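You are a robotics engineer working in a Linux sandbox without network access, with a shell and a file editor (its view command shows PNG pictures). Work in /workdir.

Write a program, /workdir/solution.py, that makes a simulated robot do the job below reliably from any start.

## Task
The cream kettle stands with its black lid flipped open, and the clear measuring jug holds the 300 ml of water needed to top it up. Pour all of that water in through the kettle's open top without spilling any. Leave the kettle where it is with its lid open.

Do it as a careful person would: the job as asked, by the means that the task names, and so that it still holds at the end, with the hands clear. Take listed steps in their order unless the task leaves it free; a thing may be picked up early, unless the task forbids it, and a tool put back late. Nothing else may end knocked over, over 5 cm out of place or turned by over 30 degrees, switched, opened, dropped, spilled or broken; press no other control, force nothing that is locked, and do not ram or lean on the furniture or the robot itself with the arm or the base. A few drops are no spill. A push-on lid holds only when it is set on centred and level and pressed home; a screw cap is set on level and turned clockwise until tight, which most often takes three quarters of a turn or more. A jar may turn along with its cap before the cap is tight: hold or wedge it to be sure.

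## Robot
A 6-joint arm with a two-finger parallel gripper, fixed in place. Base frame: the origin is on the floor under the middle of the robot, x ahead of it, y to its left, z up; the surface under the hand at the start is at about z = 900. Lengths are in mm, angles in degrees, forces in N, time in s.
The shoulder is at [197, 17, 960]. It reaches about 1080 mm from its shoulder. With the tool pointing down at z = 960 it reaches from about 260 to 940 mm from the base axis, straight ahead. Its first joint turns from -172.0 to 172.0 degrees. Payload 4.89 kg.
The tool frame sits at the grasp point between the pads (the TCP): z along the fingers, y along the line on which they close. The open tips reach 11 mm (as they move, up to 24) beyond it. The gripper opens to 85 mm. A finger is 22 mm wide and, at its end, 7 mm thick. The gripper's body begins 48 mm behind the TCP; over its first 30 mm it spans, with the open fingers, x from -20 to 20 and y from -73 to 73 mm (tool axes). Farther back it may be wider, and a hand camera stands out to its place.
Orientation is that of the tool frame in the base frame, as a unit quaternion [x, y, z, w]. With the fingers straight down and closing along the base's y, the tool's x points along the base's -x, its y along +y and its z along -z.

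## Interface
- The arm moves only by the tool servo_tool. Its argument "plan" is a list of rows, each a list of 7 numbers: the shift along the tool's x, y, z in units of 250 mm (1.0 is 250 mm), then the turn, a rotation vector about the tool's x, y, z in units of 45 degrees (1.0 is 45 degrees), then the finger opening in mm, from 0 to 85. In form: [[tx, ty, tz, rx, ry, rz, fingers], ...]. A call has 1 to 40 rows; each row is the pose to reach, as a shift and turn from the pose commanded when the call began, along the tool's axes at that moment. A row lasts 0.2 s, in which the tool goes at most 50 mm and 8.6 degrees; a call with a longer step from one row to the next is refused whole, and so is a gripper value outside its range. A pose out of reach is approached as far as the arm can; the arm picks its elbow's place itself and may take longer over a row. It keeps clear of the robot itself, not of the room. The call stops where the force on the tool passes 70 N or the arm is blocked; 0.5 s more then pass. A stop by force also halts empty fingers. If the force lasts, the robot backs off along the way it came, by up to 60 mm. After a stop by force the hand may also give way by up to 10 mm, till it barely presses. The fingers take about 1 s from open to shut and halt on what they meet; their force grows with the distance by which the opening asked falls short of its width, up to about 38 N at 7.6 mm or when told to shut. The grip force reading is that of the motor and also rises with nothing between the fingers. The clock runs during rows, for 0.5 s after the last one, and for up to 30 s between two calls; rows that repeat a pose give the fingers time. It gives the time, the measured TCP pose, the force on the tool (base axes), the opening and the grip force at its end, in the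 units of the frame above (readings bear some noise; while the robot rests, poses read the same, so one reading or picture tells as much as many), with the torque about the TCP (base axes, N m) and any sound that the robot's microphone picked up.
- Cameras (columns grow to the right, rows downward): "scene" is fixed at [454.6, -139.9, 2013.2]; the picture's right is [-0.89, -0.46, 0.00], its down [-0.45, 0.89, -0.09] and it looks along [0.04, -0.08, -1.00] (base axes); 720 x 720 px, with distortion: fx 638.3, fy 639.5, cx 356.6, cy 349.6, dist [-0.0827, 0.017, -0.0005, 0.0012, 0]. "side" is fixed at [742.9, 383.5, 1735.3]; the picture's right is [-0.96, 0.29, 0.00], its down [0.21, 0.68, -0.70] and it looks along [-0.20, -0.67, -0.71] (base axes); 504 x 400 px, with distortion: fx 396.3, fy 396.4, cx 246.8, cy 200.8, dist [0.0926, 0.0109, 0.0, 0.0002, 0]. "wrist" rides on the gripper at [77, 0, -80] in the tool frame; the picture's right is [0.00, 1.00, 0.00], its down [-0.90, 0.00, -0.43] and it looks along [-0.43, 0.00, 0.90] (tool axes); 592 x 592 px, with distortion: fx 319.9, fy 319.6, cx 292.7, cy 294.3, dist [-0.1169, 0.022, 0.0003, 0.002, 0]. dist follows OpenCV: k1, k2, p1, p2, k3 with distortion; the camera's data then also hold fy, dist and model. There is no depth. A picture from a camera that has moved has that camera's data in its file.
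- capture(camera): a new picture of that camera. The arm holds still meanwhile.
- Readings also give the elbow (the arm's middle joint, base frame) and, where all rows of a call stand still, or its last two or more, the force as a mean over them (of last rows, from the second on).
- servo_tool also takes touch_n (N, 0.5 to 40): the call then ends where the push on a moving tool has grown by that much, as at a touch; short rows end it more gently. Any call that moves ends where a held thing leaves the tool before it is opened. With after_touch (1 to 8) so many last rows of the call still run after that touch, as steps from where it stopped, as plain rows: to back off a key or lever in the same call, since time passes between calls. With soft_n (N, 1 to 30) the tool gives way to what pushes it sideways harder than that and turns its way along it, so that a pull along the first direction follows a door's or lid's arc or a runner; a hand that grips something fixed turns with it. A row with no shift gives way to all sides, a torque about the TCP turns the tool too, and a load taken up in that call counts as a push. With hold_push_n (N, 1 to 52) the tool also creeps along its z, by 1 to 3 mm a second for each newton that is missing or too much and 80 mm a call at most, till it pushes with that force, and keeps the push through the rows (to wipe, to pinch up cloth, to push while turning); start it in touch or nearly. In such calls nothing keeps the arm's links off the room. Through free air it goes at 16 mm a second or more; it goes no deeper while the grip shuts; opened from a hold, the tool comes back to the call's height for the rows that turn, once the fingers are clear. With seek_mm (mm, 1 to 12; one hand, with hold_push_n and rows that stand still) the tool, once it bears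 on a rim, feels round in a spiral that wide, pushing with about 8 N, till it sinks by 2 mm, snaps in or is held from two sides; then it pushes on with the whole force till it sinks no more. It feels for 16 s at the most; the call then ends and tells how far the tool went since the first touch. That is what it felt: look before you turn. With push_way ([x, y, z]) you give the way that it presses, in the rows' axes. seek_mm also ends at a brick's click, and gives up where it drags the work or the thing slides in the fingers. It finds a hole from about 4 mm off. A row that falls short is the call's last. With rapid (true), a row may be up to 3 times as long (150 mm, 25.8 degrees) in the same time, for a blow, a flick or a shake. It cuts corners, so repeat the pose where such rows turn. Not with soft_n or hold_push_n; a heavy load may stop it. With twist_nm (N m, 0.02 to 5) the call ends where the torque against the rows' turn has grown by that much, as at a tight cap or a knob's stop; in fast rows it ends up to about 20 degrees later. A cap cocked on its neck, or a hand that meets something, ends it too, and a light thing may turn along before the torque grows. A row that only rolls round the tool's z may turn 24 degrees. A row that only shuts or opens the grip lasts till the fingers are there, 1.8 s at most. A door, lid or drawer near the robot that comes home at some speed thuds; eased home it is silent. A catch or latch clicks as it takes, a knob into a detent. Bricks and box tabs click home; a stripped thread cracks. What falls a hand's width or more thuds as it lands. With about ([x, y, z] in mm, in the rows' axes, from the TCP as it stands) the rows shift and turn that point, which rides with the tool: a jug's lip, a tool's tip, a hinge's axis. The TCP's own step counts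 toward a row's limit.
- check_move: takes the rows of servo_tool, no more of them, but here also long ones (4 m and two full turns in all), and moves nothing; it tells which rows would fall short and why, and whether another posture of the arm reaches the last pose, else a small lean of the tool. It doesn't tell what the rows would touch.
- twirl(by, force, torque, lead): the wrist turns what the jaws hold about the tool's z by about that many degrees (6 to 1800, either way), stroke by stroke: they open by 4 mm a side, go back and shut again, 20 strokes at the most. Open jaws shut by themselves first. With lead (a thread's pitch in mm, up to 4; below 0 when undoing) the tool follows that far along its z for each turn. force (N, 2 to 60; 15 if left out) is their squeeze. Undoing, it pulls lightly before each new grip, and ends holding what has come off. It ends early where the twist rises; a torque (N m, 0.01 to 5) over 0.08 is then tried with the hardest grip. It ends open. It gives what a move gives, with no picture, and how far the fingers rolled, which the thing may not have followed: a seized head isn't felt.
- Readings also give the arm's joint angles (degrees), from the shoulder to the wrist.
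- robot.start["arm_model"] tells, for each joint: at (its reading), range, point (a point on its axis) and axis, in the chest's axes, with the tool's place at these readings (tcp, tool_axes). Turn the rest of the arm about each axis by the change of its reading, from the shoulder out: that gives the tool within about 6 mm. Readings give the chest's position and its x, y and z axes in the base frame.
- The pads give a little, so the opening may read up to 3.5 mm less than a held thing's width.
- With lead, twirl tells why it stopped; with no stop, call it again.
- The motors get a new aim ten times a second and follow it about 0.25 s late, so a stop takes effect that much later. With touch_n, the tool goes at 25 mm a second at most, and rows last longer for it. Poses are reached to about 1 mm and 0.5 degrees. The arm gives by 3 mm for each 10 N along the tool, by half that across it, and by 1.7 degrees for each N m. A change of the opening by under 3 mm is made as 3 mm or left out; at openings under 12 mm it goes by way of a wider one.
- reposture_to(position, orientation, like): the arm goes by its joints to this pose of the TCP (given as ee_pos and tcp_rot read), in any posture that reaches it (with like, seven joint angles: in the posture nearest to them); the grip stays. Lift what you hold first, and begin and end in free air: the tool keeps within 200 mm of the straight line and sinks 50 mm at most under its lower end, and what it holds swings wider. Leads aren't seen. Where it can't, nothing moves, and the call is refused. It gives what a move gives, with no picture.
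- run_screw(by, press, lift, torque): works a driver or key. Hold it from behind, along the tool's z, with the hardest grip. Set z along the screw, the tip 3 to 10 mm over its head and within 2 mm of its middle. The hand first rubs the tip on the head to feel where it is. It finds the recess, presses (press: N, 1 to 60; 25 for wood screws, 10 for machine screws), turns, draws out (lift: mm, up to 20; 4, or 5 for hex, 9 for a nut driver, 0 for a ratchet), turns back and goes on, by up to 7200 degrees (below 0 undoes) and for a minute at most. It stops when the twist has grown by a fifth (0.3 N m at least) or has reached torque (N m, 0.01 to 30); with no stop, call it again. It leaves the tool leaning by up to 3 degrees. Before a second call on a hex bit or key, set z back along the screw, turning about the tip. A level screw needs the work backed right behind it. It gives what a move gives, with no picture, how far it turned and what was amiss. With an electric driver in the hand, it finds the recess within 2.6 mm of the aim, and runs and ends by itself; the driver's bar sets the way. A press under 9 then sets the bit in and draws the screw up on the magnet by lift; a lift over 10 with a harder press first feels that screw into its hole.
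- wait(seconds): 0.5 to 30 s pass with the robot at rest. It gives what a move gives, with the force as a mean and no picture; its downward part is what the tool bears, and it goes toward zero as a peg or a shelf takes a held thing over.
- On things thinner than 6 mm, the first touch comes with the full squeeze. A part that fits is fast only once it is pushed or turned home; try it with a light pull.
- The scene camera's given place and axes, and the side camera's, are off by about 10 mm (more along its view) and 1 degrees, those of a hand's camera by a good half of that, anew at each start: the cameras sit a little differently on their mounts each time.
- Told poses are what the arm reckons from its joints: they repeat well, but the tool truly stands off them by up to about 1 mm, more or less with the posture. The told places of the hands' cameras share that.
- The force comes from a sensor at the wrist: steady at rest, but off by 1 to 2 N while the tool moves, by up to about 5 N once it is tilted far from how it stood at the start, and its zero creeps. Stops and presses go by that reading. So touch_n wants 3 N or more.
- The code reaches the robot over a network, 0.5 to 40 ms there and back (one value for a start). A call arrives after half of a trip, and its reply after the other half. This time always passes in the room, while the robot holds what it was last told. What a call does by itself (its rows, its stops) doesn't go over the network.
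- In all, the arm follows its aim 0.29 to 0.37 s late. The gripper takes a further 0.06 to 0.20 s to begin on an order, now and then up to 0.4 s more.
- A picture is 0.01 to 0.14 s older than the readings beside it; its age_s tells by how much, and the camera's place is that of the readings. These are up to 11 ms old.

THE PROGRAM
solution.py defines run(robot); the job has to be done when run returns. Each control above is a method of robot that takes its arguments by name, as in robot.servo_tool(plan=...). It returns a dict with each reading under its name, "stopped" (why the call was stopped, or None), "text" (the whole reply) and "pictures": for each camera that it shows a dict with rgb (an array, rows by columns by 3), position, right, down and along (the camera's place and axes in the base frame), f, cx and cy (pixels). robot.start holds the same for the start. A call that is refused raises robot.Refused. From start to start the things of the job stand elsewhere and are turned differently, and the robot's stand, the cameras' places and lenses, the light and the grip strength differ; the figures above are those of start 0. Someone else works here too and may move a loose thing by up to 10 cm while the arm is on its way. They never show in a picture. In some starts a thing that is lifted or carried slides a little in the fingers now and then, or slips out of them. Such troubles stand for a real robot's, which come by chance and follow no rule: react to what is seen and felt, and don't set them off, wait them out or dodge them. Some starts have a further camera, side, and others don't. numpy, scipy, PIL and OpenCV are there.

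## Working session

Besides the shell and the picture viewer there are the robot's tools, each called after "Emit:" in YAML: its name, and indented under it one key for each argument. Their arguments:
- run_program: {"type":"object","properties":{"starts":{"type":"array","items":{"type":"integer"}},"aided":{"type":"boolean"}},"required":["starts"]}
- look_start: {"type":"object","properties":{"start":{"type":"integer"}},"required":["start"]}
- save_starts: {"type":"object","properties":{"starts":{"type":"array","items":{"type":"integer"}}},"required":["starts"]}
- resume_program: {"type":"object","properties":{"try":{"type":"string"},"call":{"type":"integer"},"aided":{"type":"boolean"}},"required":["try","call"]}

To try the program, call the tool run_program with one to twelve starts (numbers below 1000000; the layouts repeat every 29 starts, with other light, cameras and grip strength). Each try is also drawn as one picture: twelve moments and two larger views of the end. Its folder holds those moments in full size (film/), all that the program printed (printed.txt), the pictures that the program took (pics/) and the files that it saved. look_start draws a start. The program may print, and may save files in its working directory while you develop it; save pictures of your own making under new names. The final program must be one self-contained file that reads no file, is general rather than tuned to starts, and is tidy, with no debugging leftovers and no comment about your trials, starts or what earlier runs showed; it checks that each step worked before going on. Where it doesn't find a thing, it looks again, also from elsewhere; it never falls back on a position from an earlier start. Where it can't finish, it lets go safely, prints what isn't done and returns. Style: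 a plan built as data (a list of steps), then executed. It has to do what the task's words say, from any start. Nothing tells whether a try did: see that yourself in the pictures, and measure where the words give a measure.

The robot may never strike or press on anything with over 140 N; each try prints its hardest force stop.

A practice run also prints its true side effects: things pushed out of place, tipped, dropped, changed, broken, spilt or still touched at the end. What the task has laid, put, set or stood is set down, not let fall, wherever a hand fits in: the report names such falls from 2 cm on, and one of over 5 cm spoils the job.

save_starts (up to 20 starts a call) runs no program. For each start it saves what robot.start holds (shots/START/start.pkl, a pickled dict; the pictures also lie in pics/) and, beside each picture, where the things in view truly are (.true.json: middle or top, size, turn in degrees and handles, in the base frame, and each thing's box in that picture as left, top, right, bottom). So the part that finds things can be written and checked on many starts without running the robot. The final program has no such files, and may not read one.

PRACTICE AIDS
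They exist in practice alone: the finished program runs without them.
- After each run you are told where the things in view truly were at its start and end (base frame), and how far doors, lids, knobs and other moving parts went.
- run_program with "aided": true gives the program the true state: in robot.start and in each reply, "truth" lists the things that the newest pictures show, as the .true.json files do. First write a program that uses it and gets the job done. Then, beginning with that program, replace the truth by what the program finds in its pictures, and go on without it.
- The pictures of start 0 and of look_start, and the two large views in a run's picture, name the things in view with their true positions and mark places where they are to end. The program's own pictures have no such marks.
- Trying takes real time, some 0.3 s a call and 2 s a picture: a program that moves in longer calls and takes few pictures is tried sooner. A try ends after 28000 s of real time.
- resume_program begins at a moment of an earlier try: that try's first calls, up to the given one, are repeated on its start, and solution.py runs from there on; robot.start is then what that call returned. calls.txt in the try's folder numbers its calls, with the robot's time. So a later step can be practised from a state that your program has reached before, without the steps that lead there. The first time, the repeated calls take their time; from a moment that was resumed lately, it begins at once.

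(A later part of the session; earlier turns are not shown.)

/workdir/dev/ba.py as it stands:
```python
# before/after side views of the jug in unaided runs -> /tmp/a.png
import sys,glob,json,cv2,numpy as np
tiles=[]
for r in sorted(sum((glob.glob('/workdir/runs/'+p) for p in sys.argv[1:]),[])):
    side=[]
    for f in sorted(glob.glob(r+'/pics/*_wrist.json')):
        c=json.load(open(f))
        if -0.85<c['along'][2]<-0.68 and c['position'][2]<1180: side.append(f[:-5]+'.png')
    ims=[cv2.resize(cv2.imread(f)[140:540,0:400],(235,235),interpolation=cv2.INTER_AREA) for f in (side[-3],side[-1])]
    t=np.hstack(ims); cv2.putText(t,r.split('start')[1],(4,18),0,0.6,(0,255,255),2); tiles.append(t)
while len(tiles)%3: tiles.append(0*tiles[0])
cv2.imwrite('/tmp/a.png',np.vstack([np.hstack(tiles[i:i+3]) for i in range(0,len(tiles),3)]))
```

Emit:
run_program:
  starts: [298,299,300,301,302,303,304,305,306,307,308,309]

```text
start 298: the program ran to its end; ended at 275 s after 93 calls; force stops 0; side effects: none; picture: runs/025_start298/film.png
truly, at the start (base frame, mm): measuring jug middle [513.0, 4.0, 972.0], turned -120.0 degrees; kettle middle [693.0, -227.0, 1014.0], turned 45.0 degrees
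truly, at the end (base frame, mm): measuring jug middle [515.0, 4.0, 972.0], turned -119.0 degrees; kettle middle [693.0, -227.0, 1014.0], turned 45.0 degrees; kettle lid middle [708.0, -211.0, 1172.0], turned to 81.8 degrees (shut 0.0, open 82.0); mug middle [380.0, -158.0, 947.0], turned -115.0 degrees
truly, parts that move: kettle lid turns from 0 (shut) to 82 (open) degrees: 82 at the start, 81.8 to 82 on the way, 81.8 at the end; toaster browning dial turns from 0 (shut) to 250 (open) degrees: 100 at the start, 100 to 100 on the way, 100 at the end; toaster lever slides from 0 (shut) to 76 (open) mm: -0 at the start, -0 to -0 on the way, -0 at the end; toaster cancel button slides from 0 (shut) to 2 (open) mm: -0 at the start, -0 to -0 on the way, -0 at the end; kettle switch turns from 0 (shut) to 14 (open) degrees: 0 at the start, 0 to 0 on the way, 0 at the end
Done: the water is in the kettle.

start 299: the program ran to its end; ended at 309 s after 99 calls; force stops 0; side effects: none; picture: runs/025_start299/film.png
truly, at the start (base frame, mm): measuring jug middle [570.0, -6.0, 972.0], turned 100.0 degrees; kettle middle [751.0, -212.0, 1014.0], turned 45.0 degrees
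truly, at the end (base frame, mm): measuring jug middle [568.0, -2.0, 972.0], turned 99.0 degrees; kettle middle [751.0, -212.0, 1014.0], turned 45.0 degrees; mug middle [439.0, -142.0, 947.0], turned -115.0 degrees; kettle lid middle [766.0, -196.0, 1172.0], turned to 81.8 degrees (shut 0.0, open 82.0)
truly, parts that move: kettle lid turns from 0 (shut) to 82 (open) degrees: 82 at the start, 81.8 to 82 on the way, 81.8 at the end; toaster browning dial turns from 0 (shut) to 250 (open) degrees: 100 at the start, 100 to 100 on the way, 100 at the end; toaster lever slides from 0 (shut) to 76 (open) mm: -0 at the start, -0 to -0 on the way, -0 at the end; toaster cancel button slides from 0 (shut) to 2 (open) mm: -0 at the start, -0 to -0 on the way, -0 at the end; kettle switch turns from 0 (shut) to 14 (open) degrees: 0 at the start, 0 to 0 on the way, 0 at the end; microwave power dial turns from 0 (shut) to 180 (open) degrees: 180 at the start, 180 to 180 on the way, 180 at the end; microwave timer dial turns from 0 (shut) to 300 (open) degrees: 0 at the start, 0 to 0 on the way, 0 at the end
Done: the water is in the kettle.

start 300: the program ran to its end; ended at 327 s after 99 calls; force stops 0; side effects: none; picture: runs/025_start300/film.png
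truly, at the start (base frame, mm): measuring jug middle [657.0, -30.0, 972.0], turned 59.0 degrees; kettle middle [797.0, -187.0, 1014.0], turned 45.0 degrees; lid middle [488.0, -516.0, 1053.0], turned -135.0 degrees; mug middle [301.0, -300.0, 947.0], turned -165.0 degrees; coffee jar middle [488.0, -516.0, 981.0], turned -135.0 degrees; mug middle [393.0, -209.0, 947.0], turned -140.0 degrees; bag of sugar middle [663.0, -343.0, 1569.0], turned 51.0 degrees
truly, at the end (base frame, mm): measuring jug middle [656.0, -25.0, 972.0], turned 58.0 degrees; kettle middle [796.0, -187.0, 1014.0], turned 45.0 degrees; mug middle [485.0, -117.0, 947.0], turned -115.0 degrees; mug middle [393.0, -209.0, 947.0], turned -140.0 degrees
truly, parts that move: kettle lid turns from 0 (shut) to 82 (open) degrees: 82 at the start, 81.8 to 82 on the way, 81.8 at the end; toaster lever slides from 0 (shut) to 76 (open) mm: -0 at the start, -0 to -0 on the way, -0 at the end; toaster browning dial turns from 0 (shut) to 250 (open) degrees: 100 at the start, 100 to 100 on the way, 100 at the end; toaster cancel button slides from 0 (shut) to 2 (open) mm: -0 at the start, -0 to -0 on the way, -0 at the end; kettle switch turns from 0 (shut) to 14 (open) degrees: 0 at the start, 0 to 0 on the way, 0 at the end; microwave timer dial turns from 0 (shut) to 300 (open) degrees: 0 at the start, 0 to 0 on the way, 0 at the end; microwave power dial turns from 0 (shut) to 180 (open) degrees: 180 at the start, 180 to 180 on the way, 180 at the end
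Done: the water is in the kettle.

start 301: the program ran to its end; ended at 288 s after 97 calls; force stops 0; side effects: none; picture: runs/025_start301/film.png
truly, at the start (base frame, mm): measuring jug middle [649.0, 25.0, 972.0], turned -51.0 degrees; kettle middle [801.0, -189.0, 1014.0], turned 45.0 degrees; mug middle [304.0, -304.0, 947.0], turned -165.0 degrees; mug middle [397.0, -212.0, 947.0], turned -140.0 degrees; mug middle [489.0, -120.0, 947.0], turned -115.0 degrees
truly, at the end (base frame, mm): measuring jug middle [650.0, 24.0, 972.0], turned -51.0 degrees; kettle middle [801.0, -189.0, 1014.0], turned 45.0 degrees; mug middle [489.0, -120.0, 947.0], turned -115.0 degrees; mug middle [397.0, -212.0, 947.0], turned -140.0 degrees
truly, parts that move: kettle lid turns from 0 (shut) to 82 (open) degrees: 82 at the start, 81.8 to 82 on the way, 81.8 at the end; toaster browning dial turns from 0 (shut) to 250 (open) degrees: 100 at the start, 100 to 100 on the way, 100 at the end; toaster lever slides from 0 (shut) to 76 (open) mm: -0 at the start, -0 to -0 on the way, -0 at the end; toaster cancel button slides from 0 (shut) to 2 (open) mm: -0 at the start, -0 to -0 on the way, -0 at the end; kettle switch turns from 0 (shut) to 14 (open) degrees: 0 at the start, 0 to 0 on the way, 0 at the end
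Done: the water is in the kettle.

start 302: the program ran to its end; ended at 313 s after 97 calls; force stops 0; side effects: none; picture: runs/025_start302/film.png
truly, at the start (base frame, mm): measuring jug middle [637.0, -20.0, 972.0], turned 134.0 degrees; kettle middle [793.0, -197.0, 1014.0], turned 45.0 degrees; mug middle [389.0, -219.0, 947.0], turned -140.0 degrees
truly, at the end (base frame, mm): measuring jug middle [638.0, -20.0, 972.0], turned 134.0 degrees; kettle middle [793.0, -197.0, 1014.0], turned 45.0 degrees; mug middle [481.0, -127.0, 947.0], turned -115.0 degrees
truly, parts that move: kettle lid turns from 0 (shut) to 82 (open) degrees: 82 at the start, 81.8 to 82 on the way, 81.8 at the end; toaster lever slides from 0 (shut) to 76 (open) mm: -0 at the start, -0 to -0 on the way, -0 at the end; toaster browning dial turns from 0 (shut) to 250 (open) degrees: 100 at the start, 100 to 100 on the way, 100 at the end; toaster cancel button slides from 0 (shut) to 2 (open) mm: -0 at the start, -0 to -0 on the way, -0 at the end; kettle switch turns from 0 (shut) to 14 (open) degrees: 0 at the start, 0 to 0 on the way, 0 at the end
Done: the water is in the kettle.

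start 303: the program ran to its end; ended at 289 s after 95 calls; force stops 0; side effects: none; picture: runs/025_start303/film.png
truly, at the start (base frame, mm): measuring jug middle [586.0, -87.0, 972.0], turned -46.0 degrees; kettle middle [722.0, -268.0, 1014.0], turned 45.0 degrees
truly, at the end (base frame, mm): measuring jug middle [584.0, -85.0, 972.0], turned -47.0 degrees; kettle middle [722.0, -268.0, 1014.0], turned 45.0 degrees; mug middle [410.0, -198.0, 947.0], turned -115.0 degrees
truly, parts that move: kettle lid turns from 0 (shut) to 82 (open) degrees: 82 at the start, 81.8 to 82 on the way, 81.8 at the end; toaster browning dial turns from 0 (shut) to 250 (open) degrees: 100 at the start, 100 to 100 on the way, 100 at the end; toaster lever slides from 0 (shut) to 76 (open) mm: -0 at the start, -0 to -0 on the way, -0 at the end; toaster cancel button slides from 0 (shut) to 2 (open) mm: -0 at the start, -0 to -0 on the way, -0 at the end; kettle switch turns from 0 (shut) to 14 (open) degrees: 0 at the start, 0 to 0 on the way, 0 at the end
Done: the water is in the kettle.

start 304: the program ran to its end; ended at 295 s after 95 calls; force stops 0; side effects: none; picture: runs/025_start304/film.png
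truly, at the start (base frame, mm): measuring jug middle [529.0, -4.0, 972.0], turned 142.0 degrees; kettle middle [754.0, -215.0, 1014.0], turned 45.0 degrees; bag of sugar middle [628.0, -379.0, 1569.0], turned 51.0 degrees
truly, at the end (base frame, mm): measuring jug middle [529.0, -3.0, 972.0], turned 141.0 degrees; kettle middle [754.0, -215.0, 1014.0], turned 45.0 degrees; mug middle [442.0, -145.0, 947.0], turned -115.0 degrees; kettle lid middle [769.0, -199.0, 1172.0], turned to 81.8 degrees (shut 0.0, open 82.0)
truly, parts that move: kettle lid turns from 0 (shut) to 82 (open) degrees: 82 at the start, 81.8 to 82 on the way, 81.8 at the end; toaster browning dial turns from 0 (shut) to 250 (open) degrees: 100 at the start, 100 to 100 on the way, 100 at the end; toaster lever slides from 0 (shut) to 76 (open) mm: -0 at the start, -0 to -0 on the way, -0 at the end; toaster cancel button slides from 0 (shut) to 2 (open) mm: -0 at the start, -0 to -0 on the way, -0 at the end; kettle switch turns from 0 (shut) to 14 (open) degrees: 0 at the start, 0 to 0 on the way, 0 at the end
Done: the water is in the kettle.

start 305: the program ran to its end; ended at 320 s after 99 calls; force stops 0; side effects: none; picture: runs/025_start305/film.png
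truly, at the start (base frame, mm): measuring jug middle [538.0, -263.0, 972.0], turned -112.0 degrees; kettle middle [777.0, -142.0, 1014.0], turned 45.0 degrees; mug middle [465.0, -73.0, 947.0], turned -115.0 degrees; mug middle [373.0, -165.0, 947.0], turned -140.0 degrees
truly, at the end (base frame, mm): measuring jug middle [540.0, -264.0, 972.0], turned -112.0 degrees; kettle middle [777.0, -142.0, 1014.0], turned 45.0 degrees; mug middle [465.0, -73.0, 947.0], turned -115.0 degrees; mug middle [373.0, -165.0, 947.0], turned -140.0 degrees; kettle lid middle [792.0, -126.0, 1172.0], turned to 81.8 degrees (shut 0.0, open 82.0)
truly, parts that move: kettle lid turns from 0 (shut) to 82 (open) degrees: 82 at the start, 81.8 to 82 on the way, 81.8 at the end; kettle switch turns from 0 (shut) to 14 (open) degrees: 0 at the start, 0 to 0 on the way, 0 at the end; toaster browning dial turns from 0 (shut) to 250 (open) degrees: 100 at the start, 100 to 100 on the way, 100 at the end; toaster lever slides from 0 (shut) to 76 (open) mm: -0 at the start, -0 to -0 on the way, -0 at the end; toaster cancel button slides from 0 (shut) to 2 (open) mm: -0 at the start, -0 to -0 on the way, -0 at the end
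Done: the water is in the kettle.

start 306: the program ran to its end; ended at 304 s after 97 calls; force stops 0; side effects: none; picture: runs/025_start306/film.png
truly, at the start (base frame, mm): measuring jug middle [634.0, 53.0, 972.0], turned 39.0 degrees; kettle middle [779.0, -169.0, 1014.0], turned 45.0 degrees; mug middle [374.0, -190.0, 947.0], turned -140.0 degrees; mug middle [283.0, -283.0, 947.0], turned -165.0 degrees; mug middle [467.0, -99.0, 947.0], turned -115.0 degrees
truly, at the end (base frame, mm): measuring jug middle [631.0, 54.0, 972.0], turned 38.0 degrees; kettle middle [779.0, -169.0, 1014.0], turned 45.0 degrees; mug middle [467.0, -99.0, 947.0], turned -115.0 degrees; mug middle [374.0, -190.0, 947.0], turned -140.0 degrees; kettle lid middle [794.0, -153.0, 1172.0], turned to 81.8 degrees (shut 0.0, open 82.0)
truly, parts that move: kettle lid turns from 0 (shut) to 82 (open) degrees: 82 at the start, 81.8 to 82 on the way, 81.8 at the end; toaster browning dial turns from 0 (shut) to 250 (open) degrees: 100 at the start, 100 to 100 on the way, 100 at the end; toaster lever slides from 0 (shut) to 76 (open) mm: -0 at the start, -0 to -0 on the way, -0 at the end; toaster cancel button slides from 0 (shut) to 2 (open) mm: -0 at the start, -0 to -0 on the way, -0 at the end; microwave power dial turns from 0 (shut) to 180 (open) degrees: 180 at the start, 180 to 180 on the way, 180 at the end; kettle switch turns from 0 (shut) to 14 (open) degrees: 0 at the start, 0 to 0 on the way, 0 at the end
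Done: the water is in the kettle.

start 307: the program ran to its end; ended at 291 s after 99 calls; force stops 0; side effects: none; picture: runs/025_start307/film.png
truly, at the start (base frame, mm): measuring jug middle [708.0, -4.0, 972.0], turned -47.0 degrees; kettle middle [832.0, -222.0, 1014.0], turned 45.0 degrees
truly, at the end (base frame, mm): measuring jug middle [707.0, -4.0, 972.0], turned -46.0 degrees; kettle middle [832.0, -222.0, 1014.0], turned 45.0 degrees; mug middle [520.0, -152.0, 947.0], turned -115.0 degrees
truly, parts that move: kettle lid turns from 0 (shut) to 82 (open) degrees: 82 at the start, 81.8 to 82 on the way, 81.8 at the end; toaster browning dial turns from 0 (shut) to 250 (open) degrees: 100 at the start, 100 to 100 on the way, 100 at the end; toaster lever slides from 0 (shut) to 76 (open) mm: -0 at the start, -0 to -0 on the way, -0 at the end; toaster cancel button slides from 0 (shut) to 2 (open) mm: -0 at the start, -0 to -0 on the way, -0 at the end; kettle switch turns from 0 (shut) to 14 (open) degrees: 0 at the start, 0 to 0 on the way, 0 at the end
Done: the water is in the kettle.

start 308: the program ran to its end; ended at 284 s after 95 calls; force stops 0; side effects: none; picture: runs/025_start308/film.png
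truly, at the start (base frame, mm): measuring jug middle [611.0, -38.0, 972.0], turned -140.0 degrees; kettle middle [809.0, -252.0, 1014.0], turned 45.0 degrees; mug middle [406.0, -274.0, 947.0], turned -140.0 degrees; mug middle [314.0, -365.0, 947.0], turned -165.0 degrees; mug middle [497.0, -182.0, 947.0], turned -115.0 degrees
truly, at the end (base frame, mm): measuring jug middle [612.0, -37.0, 972.0], turned -139.0 degrees; kettle middle [809.0, -252.0, 1014.0], turned 45.0 degrees; mug middle [497.0, -182.0, 947.0], turned -115.0 degrees
truly, parts that move: kettle lid turns from 0 (shut) to 82 (open) degrees: 82 at the start, 81.8 to 82 on the way, 81.8 at the end; toaster browning dial turns from 0 (shut) to 250 (open) degrees: 100 at the start, 100 to 100 on the way, 100 at the end; toaster lever slides from 0 (shut) to 76 (open) mm: -0 at the start, -0 to -0 on the way, -0 at the end; toaster cancel button slides from 0 (shut) to 2 (open) mm: -0 at the start, -0 to -0 on the way, -0 at the end; kettle switch turns from 0 (shut) to 14 (open) degrees: 0 at the start, 0 to 0 on the way, 0 at the end
Done: the water is in the kettle.

start 309: the program ran to its end; ended at 293 s after 99 calls; force stops 0; side effects: none; picture: runs/025_start309/film.png
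truly, at the start (base frame, mm): measuring jug middle [582.0, 24.0, 972.0], turned -42.0 degrees; kettle middle [768.0, -152.0, 1014.0], turned 45.0 degrees; mug middle [364.0, -174.0, 947.0], turned -140.0 degrees; mug middle [456.0, -82.0, 947.0], turned -115.0 degrees; bag of sugar middle [699.0, -308.0, 1569.0], turned 51.0 degrees; kettle lid middle [783.0, -136.0, 1172.0], turned to 82.0 degrees (shut 0.0, open 82.0); mug middle [272.0, -266.0, 947.0], turned -165.0 degrees
truly, at the end (base frame, mm): measuring jug middle [582.0, 25.0, 972.0], turned -43.0 degrees; kettle middle [768.0, -152.0, 1014.0], turned 45.0 degrees; mug middle [456.0, -82.0, 947.0], turned -115.0 degrees; kettle lid middle [782.0, -136.0, 1172.0], turned to 81.8 degrees (shut 0.0, open 82.0); mug middle [364.0, -174.0, 947.0], turned -140.0 degrees
truly, parts that move: kettle lid turns from 0 (shut) to 82 (open) degrees: 82 at the start, 81.8 to 82 on the way, 81.8 at the end; toaster browning dial turns from 0 (shut) to 250 (open) degrees: 100 at the start, 100 to 100 on the way, 100 at the end; toaster lever slides from 0 (shut) to 76 (open) mm: -0 at the start, -0 to -0 on the way, -0 at the end; toaster cancel button slides from 0 (shut) to 2 (open) mm: -0 at the start, -0 to -0 on the way, -0 at the end; kettle switch turns from 0 (shut) to 14 (open) degrees: 0 at the start, 0 to 0 on the way, 0 at the end
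Done: the water is in the kettle.
```

```bash
cd /workdir && python dev/ba.py '025*'
```

```text
(no output)
```

View /tmp/a.png

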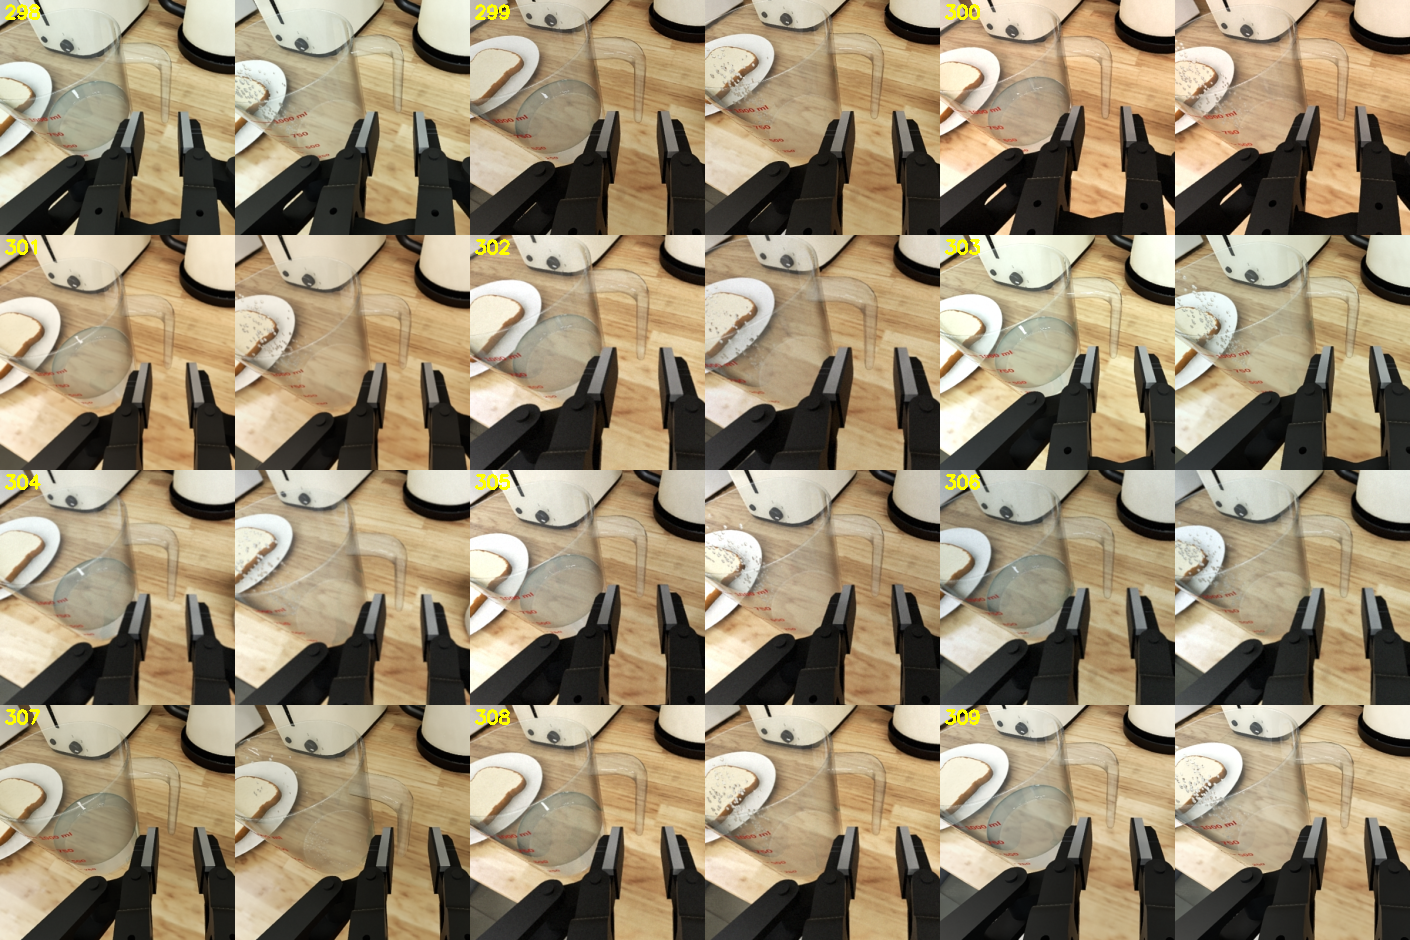

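View /workdir/runs/025_start305/film.png

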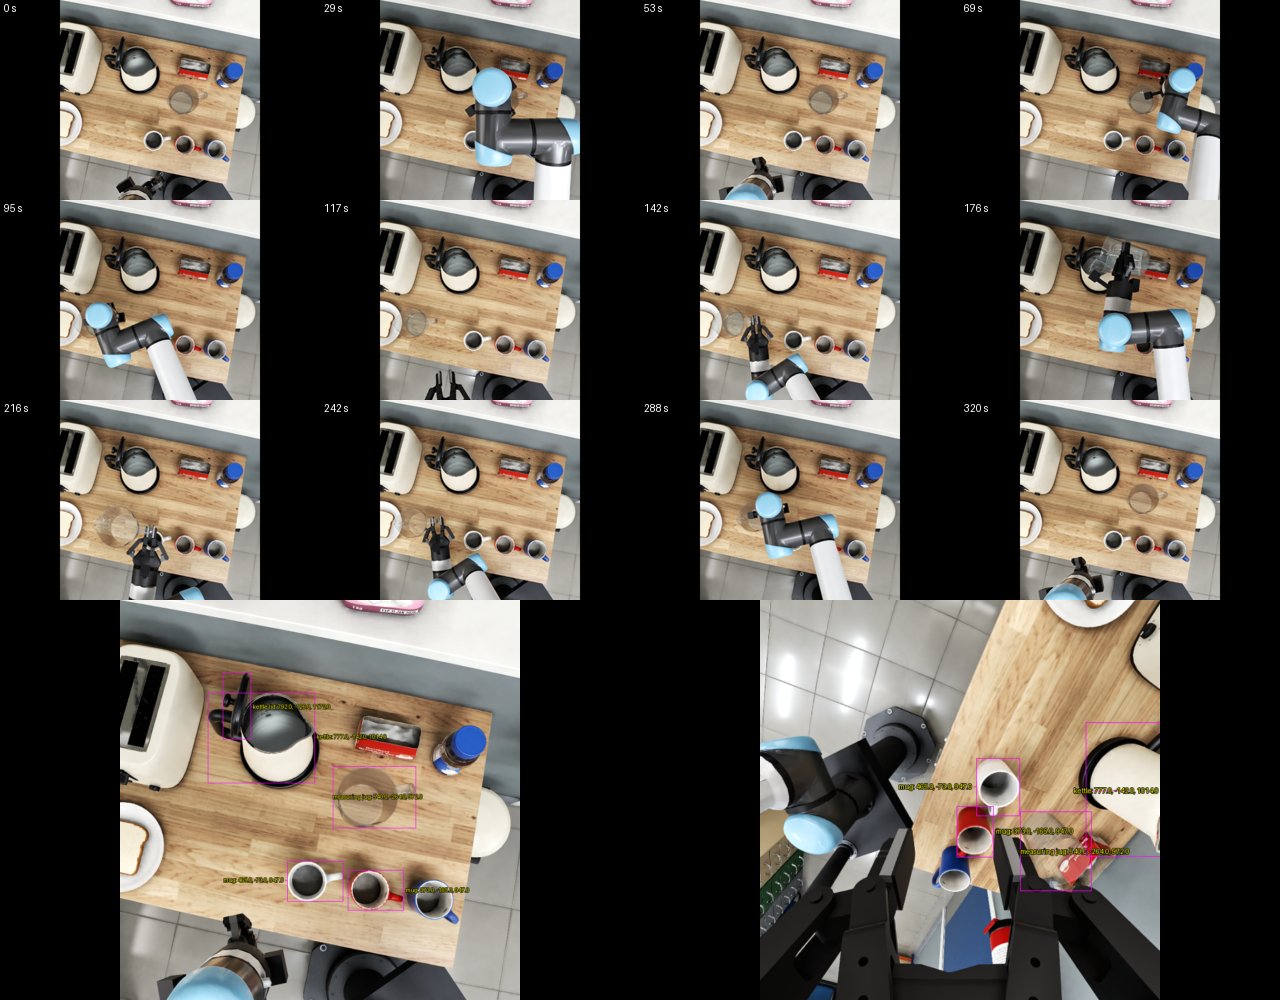

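Emit:
run_program:
  starts: [310,311,312,313,314,315,316,317,318]

```text
start 310: the program ran to its end; ended at 302 s after 97 calls; force stops 0; side effects: none; picture: runs/026_start310/film.png
truly, at the start (base frame, mm): measuring jug middle [567.0, -8.0, 972.0], turned 143.0 degrees; kettle middle [729.0, -191.0, 1014.0], turned 45.0 degrees; mug middle [417.0, -121.0, 947.0], turned -115.0 degrees
truly, at the end (base frame, mm): measuring jug middle [566.0, -6.0, 972.0], turned 143.0 degrees; kettle middle [729.0, -191.0, 1014.0], turned 45.0 degrees; mug middle [417.0, -121.0, 947.0], turned -115.0 degrees; kettle lid middle [744.0, -175.0, 1172.0], turned to 81.8 degrees (shut 0.0, open 82.0)
truly, parts that move: kettle lid turns from 0 (shut) to 82 (open) degrees: 82 at the start, 81.8 to 82 on the way, 81.8 at the end; toaster browning dial turns from 0 (shut) to 250 (open) degrees: 100 at the start, 100 to 100 on the way, 100 at the end; toaster lever slides from 0 (shut) to 76 (open) mm: -0 at the start, -0 to -0 on the way, -0 at the end; toaster cancel button slides from 0 (shut) to 2 (open) mm: -0 at the start, -0 to -0 on the way, -0 at the end; kettle switch turns from 0 (shut) to 14 (open) degrees: 0 at the start, 0 to 0 on the way, 0 at the end
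Done: the water is in the kettle.

start 311: the program ran to its end; ended at 283 s after 95 calls; force stops 0; side effects: none; picture: runs/026_start311/film.png
truly, at the start (base frame, mm): measuring jug middle [572.0, -44.0, 972.0], turned -37.0 degrees; kettle middle [801.0, -262.0, 1014.0], turned 45.0 degrees
truly, at the end (base frame, mm): measuring jug middle [574.0, -41.0, 972.0], turned -39.0 degrees; kettle middle [801.0, -262.0, 1014.0], turned 45.0 degrees; mug middle [489.0, -192.0, 947.0], turned -115.0 degrees
truly, parts that move: kettle lid turns from 0 (shut) to 82 (open) degrees: 82 at the start, 81.8 to 82 on the way, 81.8 at the end; toaster browning dial turns from 0 (shut) to 250 (open) degrees: 100 at the start, 100 to 100 on the way, 100 at the end; toaster lever slides from 0 (shut) to 76 (open) mm: -0 at the start, -0 to -0 on the way, -0 at the end; toaster cancel button slides from 0 (shut) to 2 (open) mm: -0 at the start, -0 to -0 on the way, -0 at the end; kettle switch turns from 0 (shut) to 14 (open) degrees: 0 at the start, 0 to 0 on the way, 0 at the end
Done: the water is in the kettle.

start 312: the program ran to its end; ended at 326 s after 101 calls; force stops 0; side effects: none; picture: runs/026_start312/film.png
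truly, at the start (base frame, mm): measuring jug middle [681.0, -208.0, 972.0], turned 135.0 degrees; kettle middle [846.0, -307.0, 1014.0], turned 45.0 degrees; mug middle [350.0, -420.0, 947.0], turned -165.0 degrees; lid middle [523.0, -622.0, 1053.0], turned -135.0 degrees
truly, at the end (base frame, mm): measuring jug middle [682.0, -209.0, 972.0], turned 134.0 degrees; kettle middle [846.0, -307.0, 1014.0], turned 45.0 degrees
truly, parts that move: kettle lid turns from 0 (shut) to 82 (open) degrees: 82 at the start, 81.8 to 82 on the way, 81.8 at the end; toaster lever slides from 0 (shut) to 76 (open) mm: -0 at the start, -0 to -0 on the way, -0 at the end; toaster browning dial turns from 0 (shut) to 250 (open) degrees: 100 at the start, 100 to 100 on the way, 100 at the end; toaster cancel button slides from 0 (shut) to 2 (open) mm: -0 at the start, -0 to -0 on the way, -0 at the end; kettle switch turns from 0 (shut) to 14 (open) degrees: 0 at the start, 0 to 0 on the way, 0 at the end
Done: the water is in the kettle.

start 313: the program ran to its end; ended at 311 s after 99 calls; force stops 0; side effects: none; picture: runs/026_start313/film.png
truly, at the start (base frame, mm): measuring jug middle [682.0, 56.0, 972.0], turned 136.0 degrees; kettle middle [816.0, -174.0, 1014.0], turned 45.0 degrees
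truly, at the end (base frame, mm): measuring jug middle [684.0, 56.0, 972.0], turned 137.0 degrees; kettle middle [816.0, -174.0, 1014.0], turned 45.0 degrees; mug middle [504.0, -104.0, 947.0], turned -115.0 degrees; mug middle [413.0, -196.0, 947.0], turned -140.0 degrees
truly, parts that move: kettle lid turns from 0 (shut) to 82 (open) degrees: 82 at the start, 81.8 to 82 on the way, 81.8 at the end; toaster browning dial turns from 0 (shut) to 250 (open) degrees: 100 at the start, 100 to 100 on the way, 100 at the end; toaster lever slides from 0 (shut) to 76 (open) mm: -0 at the start, -0 to -0 on the way, -0 at the end; toaster cancel button slides from 0 (shut) to 2 (open) mm: -0 at the start, -0 to -0 on the way, -0 at the end; kettle switch turns from 0 (shut) to 14 (open) degrees: 0 at the start, 0 to 0 on the way, 0 at the end
Done: the water is in the kettle.

start 314: the program ran to its end; ended at 280 s after 95 calls; force stops 0; side effects: none; picture: runs/026_start314/film.png
truly, at the start (base frame, mm): measuring jug middle [629.0, -109.0, 972.0], turned -84.0 degrees; kettle middle [775.0, -285.0, 1014.0], turned 45.0 degrees; mug middle [463.0, -216.0, 947.0], turned -115.0 degrees
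truly, at the end (base frame, mm): measuring jug middle [628.0, -108.0, 972.0], turned -86.0 degrees; kettle middle [775.0, -286.0, 1014.0], turned 45.0 degrees; mug middle [463.0, -216.0, 947.0], turned -115.0 degrees
truly, parts that move: kettle lid turns from 0 (shut) to 82 (open) degrees: 82 at the start, 81.8 to 82 on the way, 81.8 at the end; toaster browning dial turns from 0 (shut) to 250 (open) degrees: 100 at the start, 100 to 100 on the way, 100 at the end; toaster lever slides from 0 (shut) to 76 (open) mm: -0 at the start, -0 to -0 on the way, -0 at the end; toaster cancel button slides from 0 (shut) to 2 (open) mm: -0 at the start, -0 to -0 on the way, -0 at the end; kettle switch turns from 0 (shut) to 14 (open) degrees: 0 at the start, 0 to 0 on the way, 0 at the end
Done: the water is in the kettle.

start 315: the program ran to its end; ended at 277 s after 93 calls; force stops 0; side effects: none; picture: runs/026_start315/film.png
truly, at the start (base frame, mm): measuring jug middle [608.0, 133.0, 972.0], turned -63.0 degrees; kettle middle [821.0, -140.0, 1014.0], turned 45.0 degrees; mug middle [509.0, -70.0, 947.0], turned -115.0 degrees; mug middle [416.0, -162.0, 947.0], turned -140.0 degrees
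truly, at the end (base frame, mm): measuring jug middle [609.0, 133.0, 972.0], turned -63.0 degrees; kettle middle [821.0, -140.0, 1014.0], turned 45.0 degrees; mug middle [509.0, -70.0, 947.0], turned -115.0 degrees; mug middle [416.0, -162.0, 947.0], turned -140.0 degrees
truly, parts that move: kettle lid turns from 0 (shut) to 82 (open) degrees: 82 at the start, 81.8 to 82 on the way, 81.8 at the end; toaster browning dial turns from 0 (shut) to 250 (open) degrees: 100 at the start, 100 to 100 on the way, 100 at the end; toaster cancel button slides from 0 (shut) to 2 (open) mm: -0 at the start, -0 to -0 on the way, -0 at the end; toaster lever slides from 0 (shut) to 76 (open) mm: -0 at the start, -0 to -0 on the way, -0 at the end; kettle switch turns from 0 (shut) to 14 (open) degrees: 0 at the start, 0 to 0 on the way, 0 at the end
Done: the water is in the kettle.

start 316: the program ran to its end; ended at 285 s after 95 calls; force stops 0; side effects: none; picture: runs/026_start316/film.png
truly, at the start (base frame, mm): measuring jug middle [746.0, 102.0, 972.0], turned -49.0 degrees; kettle middle [867.0, -123.0, 1014.0], turned 45.0 degrees; mug middle [371.0, -237.0, 947.0], turned -165.0 degrees
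truly, at the end (base frame, mm): measuring jug middle [748.0, 98.0, 972.0], turned -48.0 degrees; kettle middle [867.0, -123.0, 1014.0], turned 45.0 degrees; mug middle [555.0, -54.0, 947.0], turned -115.0 degrees; mug middle [463.0, -146.0, 947.0], turned -140.0 degrees
truly, parts that move: kettle lid turns from 0 (shut) to 82 (open) degrees: 82 at the start, 81.8 to 82 on the way, 81.8 at the end; toaster browning dial turns from 0 (shut) to 250 (open) degrees: 100 at the start, 100 to 100 on the way, 100 at the end; toaster lever slides from 0 (shut) to 76 (open) mm: -0 at the start, -0 to -0 on the way, -0 at the end; toaster cancel button slides from 0 (shut) to 2 (open) mm: -0 at the start, -0 to -0 on the way, -0 at the end; kettle switch turns from 0 (shut) to 14 (open) degrees: 0 at the start, 0 to 0 on the way, 0 at the end
Done: the water is in the kettle.

start 317: the program ran to its end; ended at 294 s after 97 calls; force stops 0; side effects: none; picture: runs/026_start317/film.png
truly, at the start (base frame, mm): measuring jug middle [589.0, 50.0, 972.0], turned 170.0 degrees; kettle middle [739.0, -129.0, 1014.0], turned 45.0 degrees; mug middle [335.0, -151.0, 947.0], turned -140.0 degrees; mug middle [244.0, -243.0, 947.0], turned -165.0 degrees; bag of sugar middle [663.0, -343.0, 1569.0], turned 51.0 degrees; mug middle [427.0, -59.0, 947.0], turned -115.0 degrees
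truly, at the end (base frame, mm): measuring jug middle [591.0, 49.0, 972.0], turned 170.0 degrees; kettle middle [739.0, -129.0, 1014.0], turned 45.0 degrees; mug middle [427.0, -59.0, 947.0], turned -115.0 degrees; kettle lid middle [754.0, -114.0, 1172.0], turned to 81.8 degrees (shut 0.0, open 82.0); mug middle [335.0, -151.0, 947.0], turned -140.0 degrees
truly, parts that move: kettle lid turns from 0 (shut) to 82 (open) degrees: 82 at the start, 81.8 to 82 on the way, 81.8 at the end; toaster lever slides from 0 (shut) to 76 (open) mm: -0 at the start, -0 to -0 on the way, -0 at the end; toaster browning dial turns from 0 (shut) to 250 (open) degrees: 100 at the start, 100 to 100 on the way, 100 at the end; toaster cancel button slides from 0 (shut) to 2 (open) mm: -0 at the start, -0 to -0 on the way, -0 at the end; microwave power dial turns from 0 (shut) to 180 (open) degrees: 180 at the start, 180 to 180 on the way, 180 at the end; microwave timer dial turns from 0 (shut) to 300 (open) degrees: 0 at the start, 0 to 0 on the way, 0 at the end
Done: the water is in the kettle.

start 318: the program ran to its end; ended at 311 s after 99 calls; force stops 0; side effects: none; picture: runs/026_start318/film.png
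truly, at the start (base frame, mm): measuring jug middle [670.0, 3.0, 972.0], turned 133.0 degrees; kettle middle [809.0, -252.0, 1014.0], turned 45.0 degrees; mug middle [406.0, -274.0, 947.0], turned -140.0 degrees; mug middle [497.0, -182.0, 947.0], turned -115.0 degrees; mug middle [313.0, -366.0, 947.0], turned -165.0 degrees
truly, at the end (base frame, mm): measuring jug middle [672.0, 3.0, 972.0], turned 134.0 degrees; kettle middle [809.0, -252.0, 1014.0], turned 45.0 degrees; mug middle [497.0, -182.0, 947.0], turned -115.0 degrees
truly, parts that move: kettle lid turns from 0 (shut) to 82 (open) degrees: 82 at the start, 81.8 to 82 on the way, 81.8 at the end; toaster browning dial turns from 0 (shut) to 250 (open) degrees: 100 at the start, 100 to 100 on the way, 100 at the end; toaster lever slides from 0 (shut) to 76 (open) mm: -0 at the start, -0 to -0 on the way, -0 at the end; toaster cancel button slides from 0 (shut) to 2 (open) mm: -0 at the start, -0 to -0 on the way, -0 at the end; kettle switch turns from 0 (shut) to 14 (open) degrees: 0 at the start, 0 to 0 on the way, 0 at the end
Done: the water is in the kettle.
```

Emit:
run_program:
  starts: [319,320,321,322,323,324,325,326]

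```text
start 319: the program ran to its end; ended at 322 s after 99 calls; force stops 0; side effects: none; picture: runs/027_start319/film.png
truly, at the start (base frame, mm): measuring jug middle [671.0, -26.0, 972.0], turned 52.0 degrees; kettle middle [794.0, -196.0, 1014.0], turned 45.0 degrees; mug middle [482.0, -127.0, 947.0], turned -115.0 degrees; mug middle [390.0, -219.0, 947.0], turned -140.0 degrees; mug middle [298.0, -310.0, 947.0], turned -165.0 degrees
truly, at the end (base frame, mm): measuring jug middle [677.0, -22.0, 972.0], turned 52.0 degrees; kettle middle [794.0, -196.0, 1014.0], turned 45.0 degrees; mug middle [482.0, -127.0, 947.0], turned -115.0 degrees
truly, parts that move: kettle lid turns from 0 (shut) to 82 (open) degrees: 82 at the start, 81.8 to 82 on the way, 81.8 at the end; toaster lever slides from 0 (shut) to 76 (open) mm: -0 at the start, -0 to -0 on the way, -0 at the end; toaster browning dial turns from 0 (shut) to 250 (open) degrees: 100 at the start, 100 to 100 on the way, 100 at the end; toaster cancel button slides from 0 (shut) to 2 (open) mm: -0 at the start, -0 to -0 on the way, -0 at the end; kettle switch turns from 0 (shut) to 14 (open) degrees: 0 at the start, 0 to 0 on the way, 0 at the end; microwave power dial turns from 0 (shut) to 180 (open) degrees: 180 at the start, 180 to 180 on the way, 180 at the end; microwave timer dial turns from 0 (shut) to 300 (open) degrees: 0 at the start, 0 to 0 on the way, 0 at the end
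Done: the water is in the kettle.

start 320: the program ran to its end; ended at 307 s after 97 calls; force stops 0; side effects: none; picture: runs/027_start320/film.png
truly, at the start (base frame, mm): measuring jug middle [569.0, -23.0, 972.0], turned 139.0 degrees; kettle middle [724.0, -196.0, 1014.0], turned 45.0 degrees; mug middle [412.0, -126.0, 947.0], turned -115.0 degrees
truly, at the end (base frame, mm): measuring jug middle [570.0, -24.0, 972.0], turned 139.0 degrees; kettle middle [724.0, -196.0, 1014.0], turned 45.0 degrees; mug middle [412.0, -126.0, 947.0], turned -115.0 degrees; kettle lid middle [739.0, -180.0, 1172.0], turned to 81.8 degrees (shut 0.0, open 82.0)
truly, parts that move: kettle lid turns from 0 (shut) to 82 (open) degrees: 82 at the start, 81.8 to 82 on the way, 81.8 at the end; toaster lever slides from 0 (shut) to 76 (open) mm: -0 at the start, -0 to -0 on the way, -0 at the end; toaster browning dial turns from 0 (shut) to 250 (open) degrees: 100 at the start, 100 to 100 on the way, 100 at the end; toaster cancel button slides from 0 (shut) to 2 (open) mm: -0 at the start, -0 to -0 on the way, -0 at the end; kettle switch turns from 0 (shut) to 14 (open) degrees: 0 at the start, 0 to 0 on the way, 0 at the end
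Done: the water is in the kettle.

start 321: the program ran to its end; ended at 291 s after 97 calls; force stops 0; side effects: none; picture: runs/027_start321/film.png
truly, at the start (base frame, mm): measuring jug middle [594.0, 122.0, 972.0], turned -44.0 degrees; kettle middle [831.0, -88.0, 1014.0], turned 45.0 degrees
truly, at the end (base frame, mm): measuring jug middle [596.0, 125.0, 972.0], turned -45.0 degrees; kettle middle [831.0, -88.0, 1014.0], turned 45.0 degrees; mug middle [519.0, -18.0, 947.0], turned -115.0 degrees; mug middle [427.0, -111.0, 947.0], turned -140.0 degrees; mug middle [336.0, -202.0, 947.0], turned -165.0 degrees
truly, parts that move: kettle lid turns from 0 (shut) to 82 (open) degrees: 82 at the start, 81.8 to 82 on the way, 81.8 at the end; toaster browning dial turns from 0 (shut) to 250 (open) degrees: 100 at the start, 100 to 100 on the way, 100 at the end; toaster lever slides from 0 (shut) to 76 (open) mm: -0 at the start, -0 to -0 on the way, -0 at the end; toaster cancel button slides from 0 (shut) to 2 (open) mm: -0 at the start, -0 to -0 on the way, -0 at the end; microwave timer dial turns from 0 (shut) to 300 (open) degrees: 0 at the start, 0 to 0 on the way, 0 at the end; microwave power dial turns from 0 (shut) to 180 (open) degrees: 180 at the start, 180 to 180 on the way, 180 at the end
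Done: the water is in the kettle.

start 322: the program ran to its end; ended at 289 s after 97 calls; force stops 0; side effects: none; picture: runs/027_start322/film.png
truly, at the start (base frame, mm): measuring jug middle [691.0, -51.0, 972.0], turned -35.0 degrees; kettle middle [845.0, -235.0, 1014.0], turned 45.0 degrees
truly, at the end (base frame, mm): measuring jug middle [690.0, -49.0, 972.0], turned -35.0 degrees; kettle middle [845.0, -235.0, 1014.0], turned 45.0 degrees; mug middle [533.0, -166.0, 947.0], turned -115.0 degrees
truly, parts that move: kettle lid turns from 0 (shut) to 82 (open) degrees: 82 at the start, 81.8 to 82 on the way, 81.8 at the end; toaster browning dial turns from 0 (shut) to 250 (open) degrees: 100 at the start, 100 to 100 on the way, 100 at the end; toaster lever slides from 0 (shut) to 76 (open) mm: -0 at the start, -0 to -0 on the way, -0 at the end; toaster cancel button slides from 0 (shut) to 2 (open) mm: -0 at the start, -0 to -0 on the way, -0 at the end; kettle switch turns from 0 (shut) to 14 (open) degrees: 0 at the start, 0 to 0 on the way, 0 at the end
Done: the water is in the kettle.

start 323: the program ran to its end; ended at 192 s after 63 calls; force stops 0; side effects: none; picture: runs/027_start323/film.png
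truly, at the start (base frame, mm): measuring jug middle [647.0, 20.0, 972.0], turned -114.0 degrees; kettle middle [851.0, -241.0, 1014.0], turned 45.0 degrees
truly, at the end (base frame, mm): measuring jug middle [641.0, 25.0, 972.0], turned -122.0 degrees; kettle middle [851.0, -241.0, 1014.0], turned 45.0 degrees; mug middle [538.0, -170.0, 947.0], turned -115.0 degrees
truly, parts that move: kettle lid turns from 0 (shut) to 82 (open) degrees: 82 at the start, 81.8 to 82 on the way, 81.8 at the end; toaster browning dial turns from 0 (shut) to 250 (open) degrees: 100 at the start, 100 to 100 on the way, 100 at the end; toaster cancel button slides from 0 (shut) to 2 (open) mm: -0 at the start, -0 to -0 on the way, -0 at the end; toaster lever slides from 0 (shut) to 76 (open) mm: -0 at the start, -0 to -0 on the way, -0 at the end
Done: the water is in the kettle.

start 324: the program ran to its end; ended at 294 s after 97 calls; force stops 0; side effects: none; picture: runs/027_start324/film.png
truly, at the start (base frame, mm): measuring jug middle [669.0, -49.0, 972.0], turned -65.0 degrees; kettle middle [823.0, -213.0, 1014.0], turned 45.0 degrees; mug middle [511.0, -143.0, 947.0], turned -115.0 degrees
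truly, at the end (base frame, mm): measuring jug middle [668.0, -47.0, 972.0], turned -65.0 degrees; kettle middle [823.0, -213.0, 1014.0], turned 45.0 degrees; mug middle [511.0, -143.0, 947.0], turned -115.0 degrees
truly, parts that move: kettle lid turns from 0 (shut) to 82 (open) degrees: 82 at the start, 81.8 to 82 on the way, 81.8 at the end; toaster browning dial turns from 0 (shut) to 250 (open) degrees: 100 at the start, 100 to 100 on the way, 100 at the end; toaster lever slides from 0 (shut) to 76 (open) mm: -0 at the start, -0 to -0 on the way, -0 at the end; toaster cancel button slides from 0 (shut) to 2 (open) mm: -0 at the start, -0 to -0 on the way, -0 at the end; kettle switch turns from 0 (shut) to 14 (open) degrees: 0 at the start, 0 to 0 on the way, 0 at the end
Done: the water is in the kettle.

start 325: the program ran to its end; ended at 272 s after 93 calls; force stops 0; side effects: none; picture: runs/027_start325/film.png
truly, at the start (base frame, mm): measuring jug middle [603.0, -57.0, 972.0], turned -135.0 degrees; kettle middle [811.0, -271.0, 1014.0], turned 45.0 degrees; mug middle [407.0, -294.0, 947.0], turned -140.0 degrees; mug middle [315.0, -385.0, 947.0], turned -165.0 degrees; mug middle [499.0, -202.0, 947.0], turned -115.0 degrees; bag of sugar middle [663.0, -414.0, 1569.0], turned 51.0 degrees; lid middle [488.0, -587.0, 1053.0], turned -135.0 degrees
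truly, at the end (base frame, mm): measuring jug middle [604.0, -56.0, 972.0], turned -134.0 degrees; kettle middle [811.0, -271.0, 1014.0], turned 45.0 degrees; mug middle [499.0, -202.0, 947.0], turned -115.0 degrees
truly, parts that move: kettle lid turns from 0 (shut) to 82 (open) degrees: 82 at the start, 81.8 to 82 on the way, 81.8 at the end; toaster browning dial turns from 0 (shut) to 250 (open) degrees: 100 at the start, 100 to 100 on the way, 100 at the end; toaster lever slides from 0 (shut) to 76 (open) mm: -0 at the start, -0 to -0 on the way, -0 at the end; toaster cancel button slides from 0 (shut) to 2 (open) mm: -0 at the start, -0 to -0 on the way, -0 at the end; kettle switch turns from 0 (shut) to 14 (open) degrees: 0 at the start, 0 to 0 on the way, 0 at the end
Done: the water is in the kettle.

start 326: the program ran to its end; ended at 232 s after 79 calls; force stops 0; side effects: none; picture: runs/027_start326/film.png
truly, at the start (base frame, mm): measuring jug middle [685.0, 66.0, 972.0], turned -106.0 degrees; kettle middle [873.0, -188.0, 1014.0], turned 45.0 degrees; mug middle [376.0, -302.0, 947.0], turned -165.0 degrees; lid middle [558.0, -587.0, 1053.0], turned -135.0 degrees; mug middle [469.0, -210.0, 947.0], turned -140.0 degrees
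truly, at the end (base frame, mm): measuring jug middle [681.0, 65.0, 972.0], turned -115.0 degrees; kettle middle [873.0, -188.0, 1014.0], turned 45.0 degrees; mug middle [561.0, -118.0, 947.0], turned -115.0 degrees
truly, parts that move: kettle lid turns from 0 (shut) to 82 (open) degrees: 82 at the start, 81.8 to 82 on the way, 81.8 at the end; microwave power dial turns from 0 (shut) to 180 (open) degrees: 180 at the start, 180 to 180 on the way, 180 at the end; toaster browning dial turns from 0 (shut) to 250 (open) degrees: 100 at the start, 100 to 100 on the way, 100 at the end; toaster lever slides from 0 (shut) to 76 (open) mm: -0 at the start, -0 to -0 on the way, -0 at the end; toaster cancel button slides from 0 (shut) to 2 (open) mm: -0 at the start, -0 to -0 on the way, -0 at the end; microwave timer dial turns from 0 (shut) to 300 (open) degrees: 0 at the start, 0 to 0 on the way, 0 at the end
Done: the water is in the kettle.
```

```bash
cd /workdir && python dev/ba.py '026*' && cp /tmp/a.png /tmp/a26.png && python dev/ba.py '027*' && cp /tmp/a.png /tmp/a27.png; md5sum solution.py; ls runs/027_start323 runs/027_start323/film; cat runs/027_start323/printed.txt
```

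```text
d30f8be2a5902530a0c0095bd95249a9  solution.py
runs/027_start323:
calls.txt
film
film.png
pics
printed.txt
solution.py

runs/027_start323/film:
00_0s.png
01_15s.png
02_38s.png
03_61s.png
04_74s.png
05_85s.png
06_96s.png
07_118s.png
08_134s.png
09_162s.png
10_180s.png
11_192s.png
Done: the water is in the kettle.
```

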